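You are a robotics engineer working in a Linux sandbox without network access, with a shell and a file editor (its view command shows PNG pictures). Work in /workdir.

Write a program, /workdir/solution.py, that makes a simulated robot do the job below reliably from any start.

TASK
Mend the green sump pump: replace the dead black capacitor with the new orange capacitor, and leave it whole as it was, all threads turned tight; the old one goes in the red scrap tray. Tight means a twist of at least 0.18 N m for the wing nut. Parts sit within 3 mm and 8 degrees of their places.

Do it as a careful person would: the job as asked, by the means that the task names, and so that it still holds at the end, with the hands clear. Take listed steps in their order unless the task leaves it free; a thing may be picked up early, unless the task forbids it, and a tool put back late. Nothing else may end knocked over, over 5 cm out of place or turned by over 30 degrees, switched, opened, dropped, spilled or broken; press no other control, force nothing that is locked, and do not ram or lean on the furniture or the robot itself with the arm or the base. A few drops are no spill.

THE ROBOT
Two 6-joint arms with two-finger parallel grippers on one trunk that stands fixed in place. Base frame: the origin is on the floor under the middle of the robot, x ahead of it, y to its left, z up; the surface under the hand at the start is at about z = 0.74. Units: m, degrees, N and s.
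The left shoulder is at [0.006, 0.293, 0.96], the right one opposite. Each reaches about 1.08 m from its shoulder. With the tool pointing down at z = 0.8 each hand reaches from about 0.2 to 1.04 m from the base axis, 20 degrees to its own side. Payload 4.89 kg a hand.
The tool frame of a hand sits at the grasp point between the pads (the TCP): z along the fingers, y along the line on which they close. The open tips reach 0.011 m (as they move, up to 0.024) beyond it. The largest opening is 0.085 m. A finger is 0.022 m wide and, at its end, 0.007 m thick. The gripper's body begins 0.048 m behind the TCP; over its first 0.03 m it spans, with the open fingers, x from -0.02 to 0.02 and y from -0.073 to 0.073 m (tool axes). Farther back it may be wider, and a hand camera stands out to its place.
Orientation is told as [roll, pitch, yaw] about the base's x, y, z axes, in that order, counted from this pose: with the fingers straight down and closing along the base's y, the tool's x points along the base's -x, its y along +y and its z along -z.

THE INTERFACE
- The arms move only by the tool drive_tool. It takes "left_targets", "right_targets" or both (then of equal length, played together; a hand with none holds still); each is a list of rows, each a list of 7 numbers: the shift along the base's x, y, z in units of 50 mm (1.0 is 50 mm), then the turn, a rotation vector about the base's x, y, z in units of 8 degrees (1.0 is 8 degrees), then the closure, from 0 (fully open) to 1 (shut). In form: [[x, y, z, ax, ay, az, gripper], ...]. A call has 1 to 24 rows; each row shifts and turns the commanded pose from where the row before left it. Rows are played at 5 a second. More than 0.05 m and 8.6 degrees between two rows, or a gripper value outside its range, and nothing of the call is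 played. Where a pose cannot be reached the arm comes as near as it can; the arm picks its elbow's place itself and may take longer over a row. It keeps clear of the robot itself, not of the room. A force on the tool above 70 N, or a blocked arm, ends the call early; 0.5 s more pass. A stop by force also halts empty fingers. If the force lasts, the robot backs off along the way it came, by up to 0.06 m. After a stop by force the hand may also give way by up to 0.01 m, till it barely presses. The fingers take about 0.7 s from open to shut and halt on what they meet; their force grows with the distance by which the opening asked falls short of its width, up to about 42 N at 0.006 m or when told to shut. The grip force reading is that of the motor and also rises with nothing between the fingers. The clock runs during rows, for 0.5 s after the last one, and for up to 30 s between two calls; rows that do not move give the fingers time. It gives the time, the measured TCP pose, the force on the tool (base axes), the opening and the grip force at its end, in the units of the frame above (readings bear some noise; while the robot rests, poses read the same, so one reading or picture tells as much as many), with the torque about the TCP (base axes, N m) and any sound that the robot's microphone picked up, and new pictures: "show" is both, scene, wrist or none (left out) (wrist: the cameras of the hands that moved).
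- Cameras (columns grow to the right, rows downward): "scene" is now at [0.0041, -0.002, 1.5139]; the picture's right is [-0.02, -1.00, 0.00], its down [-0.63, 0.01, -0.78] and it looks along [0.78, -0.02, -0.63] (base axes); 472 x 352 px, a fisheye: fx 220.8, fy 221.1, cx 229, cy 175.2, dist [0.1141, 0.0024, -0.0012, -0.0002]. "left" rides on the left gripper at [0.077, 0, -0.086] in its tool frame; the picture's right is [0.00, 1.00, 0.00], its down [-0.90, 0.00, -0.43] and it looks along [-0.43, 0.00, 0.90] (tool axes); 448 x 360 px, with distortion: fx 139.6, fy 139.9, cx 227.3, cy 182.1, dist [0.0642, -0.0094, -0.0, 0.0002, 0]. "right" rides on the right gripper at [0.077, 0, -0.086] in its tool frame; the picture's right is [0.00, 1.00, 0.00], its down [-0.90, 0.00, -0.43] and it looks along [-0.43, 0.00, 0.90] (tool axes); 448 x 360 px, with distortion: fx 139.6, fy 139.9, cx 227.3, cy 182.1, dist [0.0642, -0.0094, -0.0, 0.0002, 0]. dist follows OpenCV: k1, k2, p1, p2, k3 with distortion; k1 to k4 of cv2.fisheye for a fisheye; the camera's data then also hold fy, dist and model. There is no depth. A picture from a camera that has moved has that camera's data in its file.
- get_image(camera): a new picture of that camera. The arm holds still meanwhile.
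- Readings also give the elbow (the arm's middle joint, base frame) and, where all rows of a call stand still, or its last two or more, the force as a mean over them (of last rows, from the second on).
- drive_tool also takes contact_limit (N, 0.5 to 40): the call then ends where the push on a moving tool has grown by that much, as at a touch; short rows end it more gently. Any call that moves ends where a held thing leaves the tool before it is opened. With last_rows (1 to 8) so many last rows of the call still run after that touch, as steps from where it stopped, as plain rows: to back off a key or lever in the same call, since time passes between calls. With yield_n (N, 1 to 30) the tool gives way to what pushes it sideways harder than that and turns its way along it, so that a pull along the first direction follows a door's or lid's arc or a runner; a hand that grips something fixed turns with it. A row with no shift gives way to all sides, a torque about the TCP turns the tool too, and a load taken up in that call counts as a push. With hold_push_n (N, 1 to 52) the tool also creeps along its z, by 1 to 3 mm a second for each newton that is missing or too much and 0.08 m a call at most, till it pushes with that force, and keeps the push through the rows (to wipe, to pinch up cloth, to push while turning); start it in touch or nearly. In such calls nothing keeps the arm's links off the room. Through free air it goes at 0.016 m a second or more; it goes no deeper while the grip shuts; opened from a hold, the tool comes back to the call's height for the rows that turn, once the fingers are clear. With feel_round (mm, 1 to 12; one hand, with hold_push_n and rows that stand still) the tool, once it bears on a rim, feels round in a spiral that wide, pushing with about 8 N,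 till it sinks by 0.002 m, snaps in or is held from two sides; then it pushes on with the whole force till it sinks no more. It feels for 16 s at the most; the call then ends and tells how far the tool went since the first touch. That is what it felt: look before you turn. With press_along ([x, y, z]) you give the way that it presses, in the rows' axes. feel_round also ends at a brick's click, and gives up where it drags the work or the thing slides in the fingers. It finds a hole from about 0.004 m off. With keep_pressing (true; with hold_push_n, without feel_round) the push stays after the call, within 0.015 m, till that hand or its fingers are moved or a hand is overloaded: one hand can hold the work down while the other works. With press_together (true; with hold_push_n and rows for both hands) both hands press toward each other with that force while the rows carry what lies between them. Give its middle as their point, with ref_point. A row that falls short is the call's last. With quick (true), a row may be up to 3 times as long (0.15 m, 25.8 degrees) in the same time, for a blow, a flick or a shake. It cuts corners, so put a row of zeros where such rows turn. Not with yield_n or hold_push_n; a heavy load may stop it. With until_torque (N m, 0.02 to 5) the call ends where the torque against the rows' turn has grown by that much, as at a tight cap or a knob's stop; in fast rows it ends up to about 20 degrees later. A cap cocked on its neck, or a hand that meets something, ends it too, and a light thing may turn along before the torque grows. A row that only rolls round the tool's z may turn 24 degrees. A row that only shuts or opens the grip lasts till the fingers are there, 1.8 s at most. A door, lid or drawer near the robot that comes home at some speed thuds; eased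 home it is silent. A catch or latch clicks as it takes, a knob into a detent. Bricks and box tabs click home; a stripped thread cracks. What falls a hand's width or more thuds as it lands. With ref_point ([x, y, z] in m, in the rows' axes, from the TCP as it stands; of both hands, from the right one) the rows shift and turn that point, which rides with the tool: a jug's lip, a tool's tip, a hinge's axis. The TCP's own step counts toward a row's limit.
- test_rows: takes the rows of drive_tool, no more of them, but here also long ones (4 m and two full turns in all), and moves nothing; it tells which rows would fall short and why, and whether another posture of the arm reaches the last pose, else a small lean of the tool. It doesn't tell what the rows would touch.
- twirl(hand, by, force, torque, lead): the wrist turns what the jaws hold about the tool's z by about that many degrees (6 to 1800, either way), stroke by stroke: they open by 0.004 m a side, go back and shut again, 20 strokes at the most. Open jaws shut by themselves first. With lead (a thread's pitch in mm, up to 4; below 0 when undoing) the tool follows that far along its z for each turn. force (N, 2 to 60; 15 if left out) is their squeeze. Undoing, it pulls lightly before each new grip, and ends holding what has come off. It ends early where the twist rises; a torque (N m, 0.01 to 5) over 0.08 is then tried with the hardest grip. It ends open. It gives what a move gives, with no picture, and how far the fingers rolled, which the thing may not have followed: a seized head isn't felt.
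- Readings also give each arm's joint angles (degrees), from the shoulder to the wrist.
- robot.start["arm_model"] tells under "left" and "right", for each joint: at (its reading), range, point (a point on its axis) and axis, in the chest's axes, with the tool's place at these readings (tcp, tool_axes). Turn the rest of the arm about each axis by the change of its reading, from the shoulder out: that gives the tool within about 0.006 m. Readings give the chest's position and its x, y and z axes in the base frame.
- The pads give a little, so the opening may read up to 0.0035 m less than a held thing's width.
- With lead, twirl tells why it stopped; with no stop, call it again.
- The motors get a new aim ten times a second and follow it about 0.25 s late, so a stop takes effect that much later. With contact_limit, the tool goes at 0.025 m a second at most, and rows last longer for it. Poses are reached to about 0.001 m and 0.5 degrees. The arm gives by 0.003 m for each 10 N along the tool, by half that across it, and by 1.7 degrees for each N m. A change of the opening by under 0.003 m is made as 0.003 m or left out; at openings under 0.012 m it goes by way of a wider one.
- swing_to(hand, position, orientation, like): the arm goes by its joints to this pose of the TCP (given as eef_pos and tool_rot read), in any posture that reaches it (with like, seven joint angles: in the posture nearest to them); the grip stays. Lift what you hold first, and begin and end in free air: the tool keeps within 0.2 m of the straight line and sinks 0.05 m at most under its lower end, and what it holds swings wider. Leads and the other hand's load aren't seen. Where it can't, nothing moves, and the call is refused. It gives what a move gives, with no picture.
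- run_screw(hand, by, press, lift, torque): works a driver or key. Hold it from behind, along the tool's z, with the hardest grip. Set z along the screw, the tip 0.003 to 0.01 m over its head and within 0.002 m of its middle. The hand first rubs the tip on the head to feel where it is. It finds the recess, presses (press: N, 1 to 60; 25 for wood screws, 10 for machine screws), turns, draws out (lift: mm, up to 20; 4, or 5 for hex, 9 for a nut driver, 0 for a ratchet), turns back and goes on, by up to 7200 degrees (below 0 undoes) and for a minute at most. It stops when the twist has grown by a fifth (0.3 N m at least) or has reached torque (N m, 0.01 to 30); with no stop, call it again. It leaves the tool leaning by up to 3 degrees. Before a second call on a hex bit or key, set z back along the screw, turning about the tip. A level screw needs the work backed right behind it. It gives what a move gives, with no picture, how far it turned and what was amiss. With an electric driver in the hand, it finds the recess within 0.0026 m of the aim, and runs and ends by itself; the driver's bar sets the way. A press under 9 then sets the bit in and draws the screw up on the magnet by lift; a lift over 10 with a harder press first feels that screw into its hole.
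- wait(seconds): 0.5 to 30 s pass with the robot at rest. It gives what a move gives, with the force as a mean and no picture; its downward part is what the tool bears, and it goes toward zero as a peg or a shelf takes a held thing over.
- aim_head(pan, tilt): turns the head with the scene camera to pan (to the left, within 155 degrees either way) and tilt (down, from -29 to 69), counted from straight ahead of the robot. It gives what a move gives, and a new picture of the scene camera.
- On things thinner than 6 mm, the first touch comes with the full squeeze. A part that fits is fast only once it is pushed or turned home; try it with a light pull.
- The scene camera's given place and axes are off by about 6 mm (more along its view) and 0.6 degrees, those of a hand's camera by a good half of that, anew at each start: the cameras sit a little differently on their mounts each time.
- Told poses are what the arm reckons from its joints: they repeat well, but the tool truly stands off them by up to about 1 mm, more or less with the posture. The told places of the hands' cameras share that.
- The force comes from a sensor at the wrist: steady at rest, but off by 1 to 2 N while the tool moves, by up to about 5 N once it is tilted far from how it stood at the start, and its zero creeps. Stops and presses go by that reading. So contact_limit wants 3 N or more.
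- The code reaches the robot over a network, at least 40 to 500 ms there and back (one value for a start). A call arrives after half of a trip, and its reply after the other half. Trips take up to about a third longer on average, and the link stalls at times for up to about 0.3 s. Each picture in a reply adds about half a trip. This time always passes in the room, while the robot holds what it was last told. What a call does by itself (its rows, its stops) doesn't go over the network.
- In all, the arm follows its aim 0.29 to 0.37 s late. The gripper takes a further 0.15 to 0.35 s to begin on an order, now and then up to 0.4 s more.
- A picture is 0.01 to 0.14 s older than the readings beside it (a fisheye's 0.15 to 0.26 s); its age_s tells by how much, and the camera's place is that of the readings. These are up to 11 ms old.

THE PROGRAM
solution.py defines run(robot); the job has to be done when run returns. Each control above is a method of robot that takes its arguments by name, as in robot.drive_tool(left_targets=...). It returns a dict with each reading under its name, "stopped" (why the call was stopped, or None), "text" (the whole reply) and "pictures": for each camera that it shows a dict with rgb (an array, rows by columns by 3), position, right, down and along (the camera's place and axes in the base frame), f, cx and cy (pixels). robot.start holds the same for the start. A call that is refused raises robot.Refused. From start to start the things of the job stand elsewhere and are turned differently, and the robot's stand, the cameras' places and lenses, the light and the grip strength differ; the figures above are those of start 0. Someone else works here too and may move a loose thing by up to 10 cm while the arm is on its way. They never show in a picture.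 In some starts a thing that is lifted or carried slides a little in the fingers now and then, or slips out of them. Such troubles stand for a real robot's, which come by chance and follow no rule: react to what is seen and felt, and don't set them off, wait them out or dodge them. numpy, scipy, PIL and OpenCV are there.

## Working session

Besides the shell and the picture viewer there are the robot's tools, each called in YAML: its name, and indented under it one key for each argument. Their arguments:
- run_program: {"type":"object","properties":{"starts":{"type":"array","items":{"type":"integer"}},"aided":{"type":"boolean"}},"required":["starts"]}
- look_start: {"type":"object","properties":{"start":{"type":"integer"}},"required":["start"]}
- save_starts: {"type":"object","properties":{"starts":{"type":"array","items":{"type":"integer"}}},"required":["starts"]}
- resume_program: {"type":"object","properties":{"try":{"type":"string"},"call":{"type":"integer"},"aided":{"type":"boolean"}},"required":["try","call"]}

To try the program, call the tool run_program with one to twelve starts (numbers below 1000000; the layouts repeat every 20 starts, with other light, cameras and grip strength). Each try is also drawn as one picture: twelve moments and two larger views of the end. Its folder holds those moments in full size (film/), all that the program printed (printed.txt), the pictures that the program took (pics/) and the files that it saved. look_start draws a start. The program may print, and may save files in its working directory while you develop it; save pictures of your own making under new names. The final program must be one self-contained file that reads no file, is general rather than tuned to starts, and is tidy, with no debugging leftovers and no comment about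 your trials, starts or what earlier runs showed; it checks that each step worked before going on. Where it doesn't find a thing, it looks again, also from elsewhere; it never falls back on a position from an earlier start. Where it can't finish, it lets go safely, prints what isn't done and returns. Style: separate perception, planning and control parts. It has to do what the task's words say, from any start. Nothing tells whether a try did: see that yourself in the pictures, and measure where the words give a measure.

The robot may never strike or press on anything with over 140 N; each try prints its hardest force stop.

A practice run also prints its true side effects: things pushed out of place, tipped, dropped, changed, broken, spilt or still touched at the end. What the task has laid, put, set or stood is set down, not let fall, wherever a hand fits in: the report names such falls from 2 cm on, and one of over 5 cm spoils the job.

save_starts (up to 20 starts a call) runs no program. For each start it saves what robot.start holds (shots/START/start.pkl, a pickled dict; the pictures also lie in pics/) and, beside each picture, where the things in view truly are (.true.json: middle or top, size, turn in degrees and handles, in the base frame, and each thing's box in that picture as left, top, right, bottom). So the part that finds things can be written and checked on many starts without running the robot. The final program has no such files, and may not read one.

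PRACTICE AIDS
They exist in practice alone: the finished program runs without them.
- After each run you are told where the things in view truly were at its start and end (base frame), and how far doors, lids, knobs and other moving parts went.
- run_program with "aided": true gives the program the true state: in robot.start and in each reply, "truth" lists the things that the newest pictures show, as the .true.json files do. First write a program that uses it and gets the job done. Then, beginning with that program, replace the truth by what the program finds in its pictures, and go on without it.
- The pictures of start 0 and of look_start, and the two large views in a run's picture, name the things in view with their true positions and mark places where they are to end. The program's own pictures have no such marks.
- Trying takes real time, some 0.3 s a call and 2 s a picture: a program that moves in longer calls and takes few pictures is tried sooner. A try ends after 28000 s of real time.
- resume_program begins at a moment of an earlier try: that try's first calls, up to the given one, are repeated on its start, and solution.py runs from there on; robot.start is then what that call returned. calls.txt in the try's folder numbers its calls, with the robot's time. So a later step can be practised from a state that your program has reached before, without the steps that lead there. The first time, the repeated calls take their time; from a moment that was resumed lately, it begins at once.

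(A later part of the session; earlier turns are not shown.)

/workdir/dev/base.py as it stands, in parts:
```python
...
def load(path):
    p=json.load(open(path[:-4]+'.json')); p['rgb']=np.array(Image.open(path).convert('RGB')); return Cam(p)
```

```bash
cd /workdir; ls; ls dev runs; cat dev/base.py; cat dev/xl.py; cat dev/e1.py
```

```text
dev
pics
runs
shots
solution.py
start0
tab.py
dev:
base.py
e1.py
mont.py
xl.py

runs:
002_start1
003_start5
004_start5
005_start5
006_start5
007_start5
008_start5
009_start5
010_start5
011_start5
012_start0
013_start0
014_start0
import numpy as np, cv2, json, pickle
from scipy.spatial.transform import Rotation as Rot
from PIL import Image
R0 = np.diag([-1.0, 1.0, -1.0])
def rpy2R(rpy): return Rot.from_euler('xyz', rpy, degrees=True).as_matrix() @ R0
def R2rpy(R): return Rot.from_matrix(R @ R0.T).as_euler('xyz', degrees=True)
class Cam:
    def __init__(s, p):
        s.p=np.array(p['position'],float)
        R=np.array([p['right'],p['down'],p['along']],float).T
        u,_,v=np.linalg.svd(R); s.R=u@v
        s.K=np.array([[p['f'],0,p['cx']],[0,p.get('fy',p['f']),p['cy']],[0,0,1.]])
        s.d=np.array(p['dist'],float); s.fish=p['model']=='fisheye'; s.rgb=p.get('rgb')
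    def project(s,P):
        P=np.asarray(P,float); Q=((P.reshape(-1,3)-s.p)@s.R)
        if s.fish:
            uv,_=cv2.fisheye.projectPoints(Q.reshape(-1,1,3),np.zeros(3),np.zeros(3),s.K,s.d)
        else:
            uv,_=cv2.projectPoints(Q.reshape(-1,1,3),np.zeros(3),np.zeros(3),s.K,s.d)
        return uv.reshape(P.shape[:-1]+(2,))
    def ray(s,uv):
        uv=np.asarray(uv,float); x=uv.reshape(-1,1,2)
        n=cv2.fisheye.undistortPoints(x,s.K,s.d) if s.fish else cv2.undistortPointsIter(x,s.K,s.d,None,None,(3,50,1e-9))
        n=np.c_[n.reshape(-1,2),np.ones(len(x))]@s.R.T
        return (n/np.linalg.norm(n,axis=1,keepdims=True)).reshape(uv.shape[:-1]+(3,))
    def onz(s,uv,z):
        r=s.ray(uv); return s.p+r*((z-s.p[2])/r[...,2])[...,None]
def load(path):
    p=json.load(open(path[:-4]+'.json')); p['rgb']=np.array(Image.open(path).convert('RGB')); return Cam(p)
def G(w): return float(np.clip(1-w/0.085,0,1))
def tip(w): return float(np.interp(w,[0,0.015,0.032,0.05,0.085],[0.024,0.0243,0.0235,0.0207,0.0108]))
def truth(res,*names):
    for t in res.get('truth',[]):
        if not names or any(n in t['name'] for n in names): print('   T',t['name'],t.get('centre',t.get('top')),t['yaw'],t.get('tilt'),t.get('foot_top_z'))
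def orient(yaw,lean=(0,0)):
    return Rot.from_rotvec([-lean[1]*-1.0,-lean[0],0],degrees=True).as_matrix()@Rot.from_euler('z',yaw,degrees=True).as_matrix()@R0
class Hand:
    def __init__(s,robot,side):
        s.r=robot; s.h=side; s.res=robot.start; s.g=G(robot.start[side+'_width']); s.sync()
        s.yaw=robot.start[side+'_tool_rot'][2]; s.lean=np.zeros(2)
    def __getitem__(s,k): return np.array(s.res[s.h+'_'+k])
    def sync(s):
        s.p=s['eef_pos']; s.R=rpy2R(s['tool_rot'])
    def say(s,tag):
        res=s.res;h=s.h
        extra=[l[:150] for l in res['text'].split('\n') if not l.startswith(('t:','left_','right_','chest','head','right joints','left joints','stopped in row'))]
        print(tag,'t',res['t'],'p',res[h+'_eef_pos'],'r',res[h+'_tool_rot'],'F',res[h+'_ft_force'],'T',res[h+'_torque'],'w',res[h+'_width'],'gf',res[h+'_finger_force'],(res['stopped'] or '').replace('stopped in row','row').replace('the force on the tool changed by as much as was asked','touch').split(';')[0][:90],extra or '')
    def play(s,rows,show=None,**kw):
        while rows:
            a={s.h+'_targets':[[float(x) for x in r] for r in rows[:24]]}; rows=rows[24:]
            if show and not rows: a['show']=show
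            s.res=s.r.drive_tool(**a,**kw)
            if s.res['stopped']: break
        return s.res
    def still(s,n=1,g=None):
        if g is not None: s.g=g
        return [[0,0,0,0,0,0,s.g]]*n
    def roll(s,deg,per=23.5):
        n=int(np.ceil(abs(deg)/per)); ax=-s.R[:,2]
        s.yaw+=deg; s.R=Rot.from_rotvec(ax*deg,degrees=True).as_matrix()@s.R
        return [[0,0,0,*(ax*deg/n/8),s.g]]*n
    def go(s,p=None,yaw=None,lean=None,g=None,step=0.04,tail=0,tag=None,show=None,**kw):
        p=s.p if p is None else np.array(p,float); yaw=s.yaw if yaw is None else yaw; lean=s.lean if lean is None else np.array(lean,float)
        if g is not None: s.g=g
        n=int(max(1,np.ceil(np.linalg.norm(p-s.p)/step),np.ceil((abs(yaw-s.yaw)+np.linalg.norm(lean-s.lean))/8)))
        rows=[];R=s.R
        for k in range(1,n+1):
            Rk=orient(s.yaw+(yaw-s.yaw)*k/n,s.lean+(lean-s.lean)*k/n)
            rows.append([*((p-s.p)/n/0.05),*(Rot.from_matrix(Rk@R.T).as_rotvec(degrees=True)/8),s.g]); R=Rk
        s.p,s.R,s.yaw,s.lean=p,R,yaw,lean
        s.play(rows+s.still(tail),show,**kw)
        e=s['eef_pos']-s.p
        if s.res['stopped']: s.p=s['eef_pos']
        elif np.linalg.norm(s['ft_force'])<2.5: s.p=s.p+e-np.clip(e,-0.0005,0.0005)
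        if tag or s.res['stopped']: s.say(tag or 'STOP')
        return s.res
def run(robot):
    a=Hand(robot,'right')
    def st(n):
        r=robot.get_image(camera='right'); print('   ',[ (t['centre'],t['yaw'],t['tilt']) for t in r['truth'] if 'nut' in t['name'] and np.hypot(t['centre'][0]-n[0],t['centre'][1]-n[1])<0.03])
    gc,go=G(0.007),G(0.040)
    def q7(): return a['joint angles'][6]
    for n,tl in ((np.array([0.913,-0.131]),4.5),(np.array([0.811,-0.190]),0)):
        d=n-[0.06,-0.42]; az=np.degrees(np.arctan2(d[1],d[0])); lean=d/np.linalg.norm(d)*tl
        ax=orient(0,lean)[:,2]
        def P(zt): return np.array([*n,zt+0.003])-ax*(0.0243-0.003)
        a.go([a.p[0]-0.02,a.p[1],1.0],g=go); a.go([P(0)[0]-0.02,P(0)[1],1.0],-90,lean); a.go(P(0.95)); a.go(P(0.934),step=0.003,contact_limit=4,tag='down')
        a.play(a.still(1,gc)+a.still()); a.say('closed')
        for k in range(3): a.play(a.roll(8)+a.still(2)); a.say('loosen')
        S=q7()+168
        a.play(a.roll(S)+a.still()); a.say('first'); st(n); tot=S+24
        for k in range(6):
            a.play(a.still(1,go)+a.roll(-336)+a.still()); tot+=360; a.go(P(0.9335+min(tot/360,6)*0.001-0.0005))
            a.play(a.still(1,gc)+a.roll(336)+a.still())
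            if k in (0,4,5) or a.res['stopped']: a.say('undo%d'%k); st(n)
        a.play(a.still(1,go)+a.roll(az-a.yaw)+a.still()); a.go(P(0.9375)); a.play(a.still(2,1.0)); a.say('grip'); st(n)
        a.go(P(0.95),step=0.002,contact_limit=6,tag='off',show='wrist'); st(n)
        for o in ((0,2),(2,0),(0,1),(1,0),(0,-1),(-1,0),(0,0)):
            o=np.array([*o,0])/1000
            a.go(P(0.947)+o,tail=1); a.go(P(0.938)+o,step=0.001,contact_limit=3); print(o,np.round((a['eef_pos']-P(0.9375))*1000,1),a['ft_force'],a['width'])
            if o.any(): a.go([*a.p[:2],P(0.947)[2]],step=0.002)
        a.play(a.still(1,go)); st(n); a.go(P(0.9385)); y=a.yaw
        a.play(a.still(1,gc)+a.roll(-(168-q7()))+a.still()); st(n)
        for k in range(8):
            a.play(a.still(1,go)+a.roll(336)+a.still()); a.go(P(max(0.9335,0.938-k*0.001)))
            a.play(a.still(1,gc)); y0=a.yaw; j0=q7()
            a.play(a.roll(-336,23.5 if k<4 else 14.1)+(a.still() if k<4 else []),until_torque=0.1)
            if k in (0,) or k>3 or a.res['stopped']: a.say('do%d'%k); st(n)
            if a.res['stopped']:
                a.yaw=y0-(q7()-j0); a.R=orient(a.yaw,a.lean); break
        if q7()>100:
            a.play(a.still(1,go)+a.roll(190)+a.still()+a.still(1,gc)); 
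        for k in range(25):
            a.play(a.roll(-5)+a.still(2)); print('tight',a['tool_rot'][2],a['torque'],a['ft_force'],a['width'],a['finger_force'],[l for l in a.res['text'].split('\n') if 'heard' in l])
            if a['torque'][2]>(0.3 if tl else 1.2) or 'crack' in a.res['text'] or q7()>168: break
        a.play(a.still(1,go)); st(n); a.go(P(0.95)); a.go(yaw=0)
```

View /workdir/start0/pics/000_scene.png

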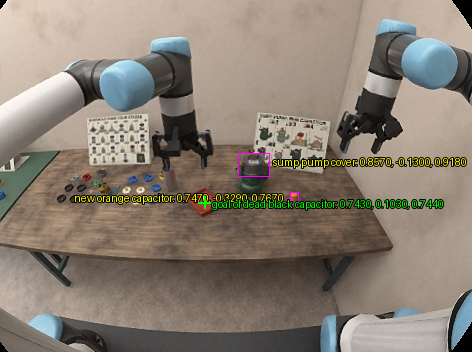

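```bash
cd /workdir; ls runs/003_start5/pics | head -80; ls runs/007_start5/pics | tail -40; ls runs/008_start5/pics | tail -80; cat runs/003_start5/pics/012_right.json; cat shots/0/pics/*scene.true.json | head -c 3000; cat tab.py
```

```text
000_left.json
000_left.png
000_right.json
000_right.png
000_scene.json
000_scene.png
002_right.json
002_right.png
002_scene.json
002_scene.png
003_right.json
003_right.png
004_right.json
004_right.png
005_right.json
005_right.png
007_right.json
007_right.png
008_right.json
008_right.png
009_right.json
009_right.png
012_right.json
012_right.png
012_scene.json
012_scene.png
013_right.json
013_right.png
014_right.json
014_right.png
018_right.json
018_right.png
019_right.json
019_right.png
021_right.json
021_right.png
025_right.json
025_right.png
026_right.json
026_right.png
147_right.json
147_right.png
147_scene.json
147_scene.png
155_right.json
155_right.png
155_scene.json
155_scene.png
156_right.json
156_right.png
157_right.json
157_right.png
158_right.json
158_right.png
159_right.json
159_right.png
161_right.json
161_right.png
163_right.json
163_right.png
164_right.json
164_right.png
167_right.json
167_right.png
172_right.json
172_right.png
178_right.json
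178_right.png
183_right.json
183_right.png
187_right.json
187_right.png
191_right.json
191_right.png
197_right.json
197_right.png
202_right.json
202_right.png
206_right.json
206_right.png
210_right.json
210_right.png
216_right.json
216_right.png
218_left.json
218_left.png
220_left.json
220_left.png
228_right.json
228_right.png
231_right.json
231_right.png
232_right.json
232_right.png
{"position": [0.5279, 0.0216, 1.1356], "right": [0.0033, 1.0, -0.0041], "down": [0.9023, -0.0013, 0.4313], "along": [0.4312, -0.0051, -0.9023], "f": 139.6, "cx": 227.3, "cy": 182.1, "fy": 139.9, "dist": [0.0642, -0.0094, -0.0, 0.0002, 0], "model": "radial", "age_s": 0.041}{"time_s": 0.0, "things": [{"name": "new orange capacitor", "centre": [0.747, -0.329, 0.767], "size": [0.03, 0.03, 0.055], "yaw": -178.0, "tilt": 0, "foot_top_z": [0.74, 0.795], "box": [290, 192, 298, 204]}, {"name": "sump pump cover", "centre": [0.857, -0.13, 0.918], "size": [0.137, 0.132, 0.092], "yaw": -90.0, "tilt": 0, "foot_top_z": [0.872, 0.964], "handles": [[0.845, -0.13, 0.956]], "box": [238, 153, 269, 176]}, {"name": "wing nut", "centre": [0.913, -0.13, 0.93], "size": [0.032, 0.015, 0.02], "yaw": -90.0, "tilt": 0, "foot_top_z": [0.92, 0.94]}, {"name": "wing nut", "centre": [0.811, -0.071, 0.93], "size": [0.032, 0.015, 0.02], "yaw": -90.0, "tilt": 0, "foot_top_z": [0.92, 0.94]}, {"name": "wing nut", "centre": [0.811, -0.189, 0.93], "size": [0.032, 0.015, 0.02], "yaw": -90.0, "tilt": 0, "foot_top_z": [0.92, 0.94]}, {"name": "red scrap tray", "top": [0.743, 0.103, 0.744], "size": [0.104, 0.134], "yaw": -55.0}]}import json,glob,pickle,numpy as np
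for s in range(20):
    seen={}
    for c in ['scene','left','right']:
        for t in json.load(open(f'shots/{s}/pics/000_{c}.true.json'))['things']:
            key=(t['name'],tuple(t.get('centre',t.get('top'))))
            seen[key]=t
    st=pickle.load(open(f'shots/{s}/start.pkl','rb'))
    print('---',s,st['head pan, tilt'],st['left_eef_pos'],st['right_eef_pos'])
    for k,t in seen.items():
        print('  ',k,t['size'],t['yaw'],t.get('tilt'),t.get('foot_top_z'),t.get('handles',''))
```

```bash
cd /workdir; cat dev/mont.py; mkdir -p tmp; p=runs/003_start5/pics; python3 dev/mont.py tmp/a.png 3 1.3 - $p/012_right.png $p/013_right.png $p/014_right.png $p/018_right.png $p/019_right.png $p/021_right.png $p/025_right.png $p/026_right.png $p/007_right.png; for i in 012 013 014 018 019 021 025 026; do python3 -c "
import json;d=json.load(open('$p/${i}_right.json'));print('$i',d['position'],d['along'])"; done
```

```text
import sys
from PIL import Image
def mont(out,files,cols,scale,crop=None):
    ims=[Image.open(f).convert('RGB') for f in files]
    if crop: ims=[i.crop(crop) for i in ims]
    ims=[i.resize((int(i.width*scale),int(i.height*scale)),Image.LANCZOS) for i in ims]
    w=max(i.width for i in ims);h=max(i.height for i in ims)
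    W=Image.new('RGB',(w*cols,h*((len(ims)+cols-1)//cols)))
    for k,i in enumerate(ims): W.paste(i,(w*(k%cols),h*(k//cols)))
    W.save(out)
if __name__=='__main__':
    crop=None if sys.argv[4]=='-' else tuple(map(int,sys.argv[4].split(',')))
    mont(sys.argv[1],sys.argv[5:],int(sys.argv[2]),float(sys.argv[3]),crop)
012 [0.5279, 0.0216, 1.1356] [0.4312, -0.0051, -0.9023]
013 [0.5724, 0.0212, 1.0862] [0.4312, -0.0052, -0.9022]
014 [0.6041, -0.0562, 1.0861] [-0.0014, 0.4328, -0.9014]
018 [0.6047, 0.0978, 1.0864] [-0.0053, -0.4304, -0.9027]
019 [0.4722, 0.0204, 1.0862] [0.4293, 0.0011, -0.9031]
021 [0.3893, 0.0209, 0.9873] [0.8214, -0.0026, -0.5703]
025 [0.65, -0.1479, 0.9267] [0.4299, -0.003, -0.9029]
026 [0.7265, -0.2249, 0.9268] [0.0004, 0.4326, -0.9016]
```

View /workdir/tmp/a.png

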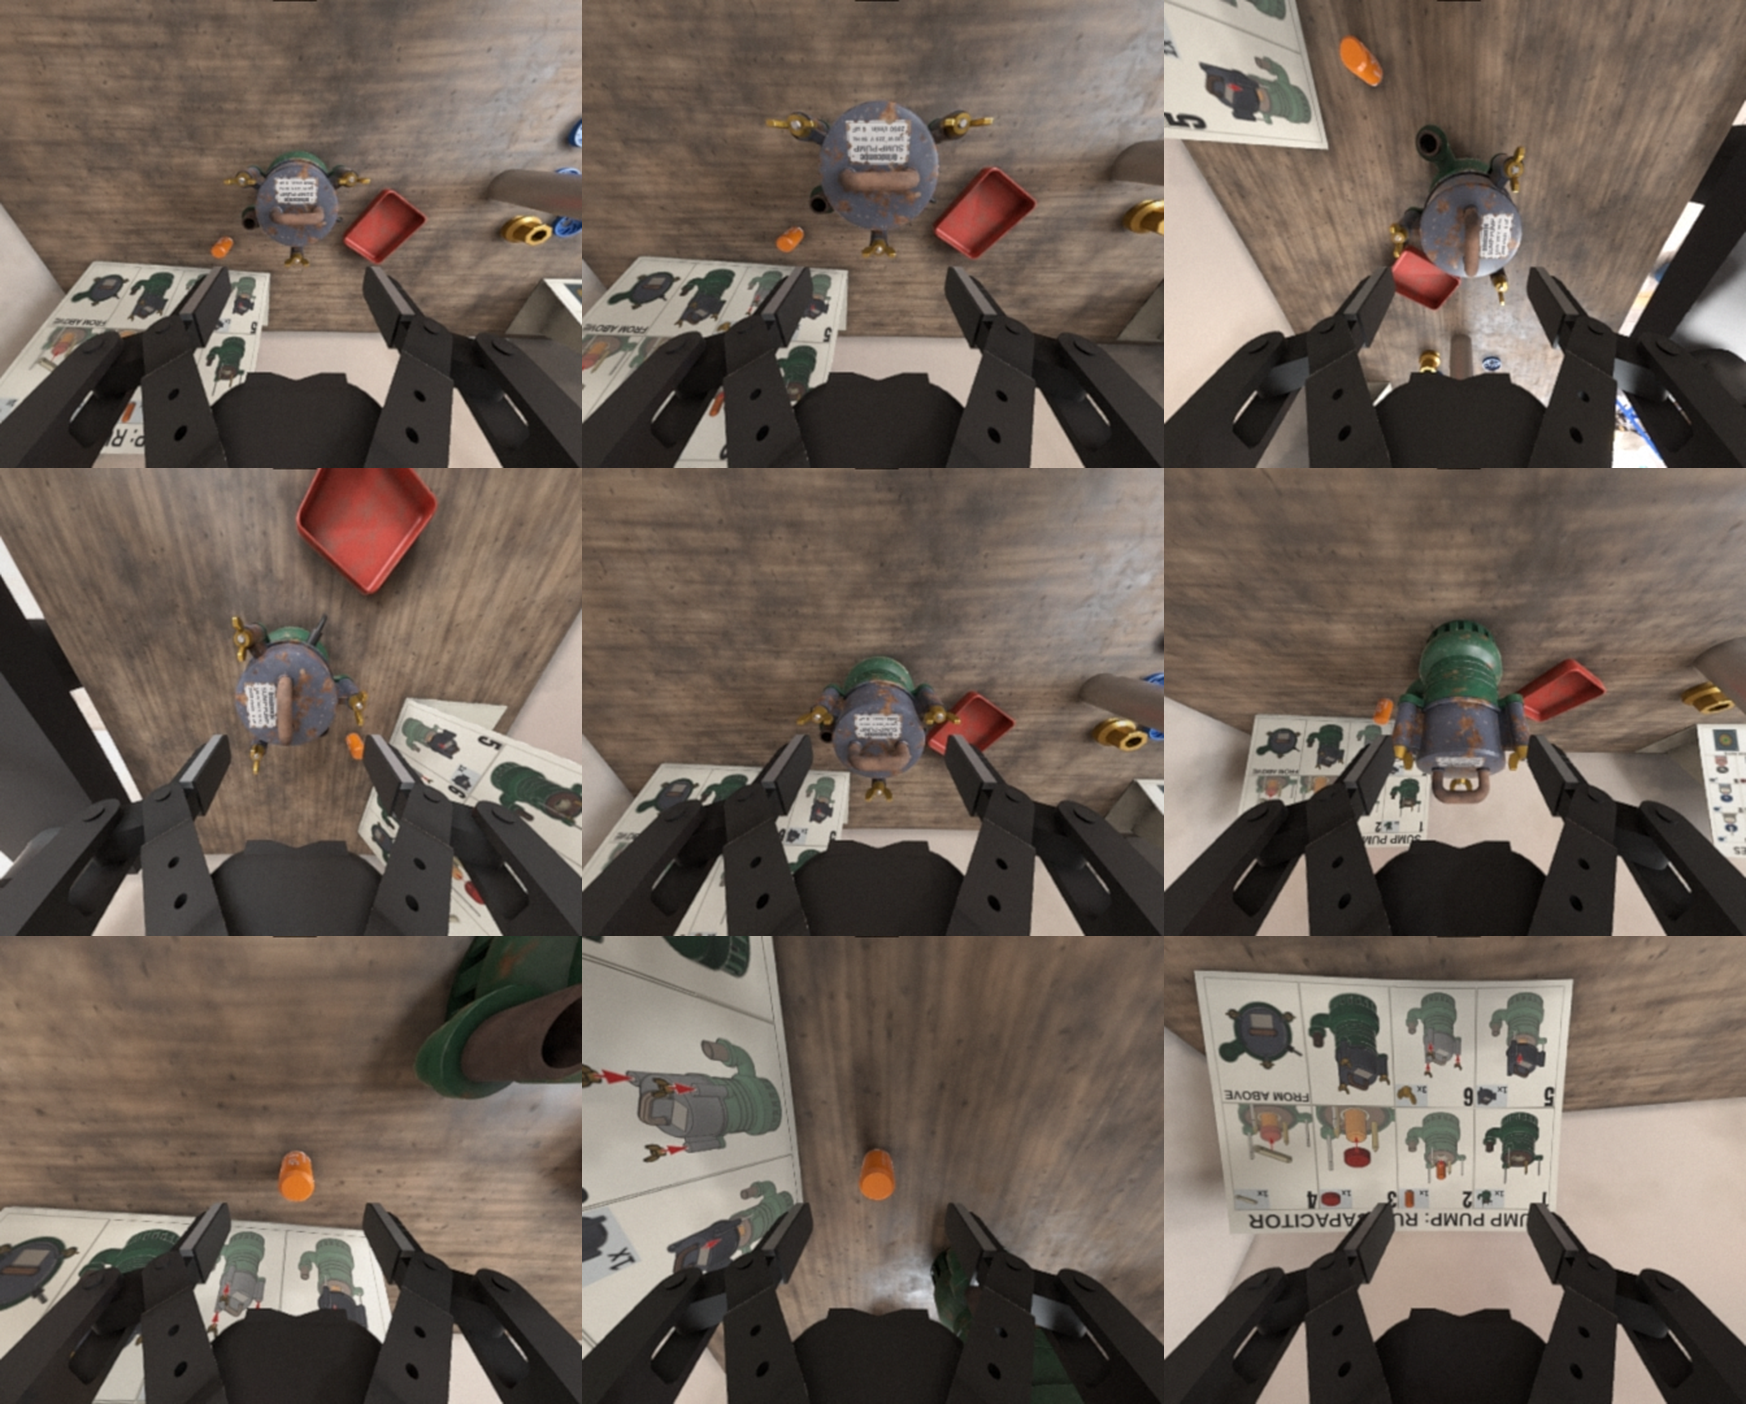

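```bash
cd /workdir; p=runs/007_start5/pics; q=runs/008_start5/pics; python3 dev/mont.py tmp/a.png 4 1.1 - $p/155_right.png $p/156_right.png $p/158_right.png $p/161_right.png $p/163_right.png $p/164_right.png $q/167_right.png $q/172_right.png $q/178_right.png $q/183_right.png $q/187_right.png $q/191_right.png $q/197_right.png $q/202_right.png $q/206_right.png $q/210_right.png $q/216_right.png $q/218_left.png $q/228_right.png $q/232_right.png; ls runs/009_start5/pics runs/010_start5/pics runs/014_start0/pics runs/005_start5/pics runs/006_start5/pics| grep png | tr '\n' ' '
```

```text
037_right.png 040_right.png 043_right.png 044_right.png 054_right.png 097_right.png 138_right.png 144_right.png 146_right.png 146_scene.png 240_right.png 258_right.png 263_right.png 281_right.png 286_right.png 311_right.png 312_right.png 328_right.png 333_right.png 354_right.png 359_right.png 000_left.png 000_right.png 000_scene.png 013_right.png 019_right.png 038_right.png 044_right.png 049_right.png 050_right.png 051_right.png 079_right.png 082_right.png 089_right.png 111_right.png 117_right.png 127_right.png 140_right.png 145_right.png 161_right.png 165_right.png 170_right.png 171_right.png 172_right.png 196_right.png 199_right.png 205_right.png 224_right.png 229_right.png 253_right.png 
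```

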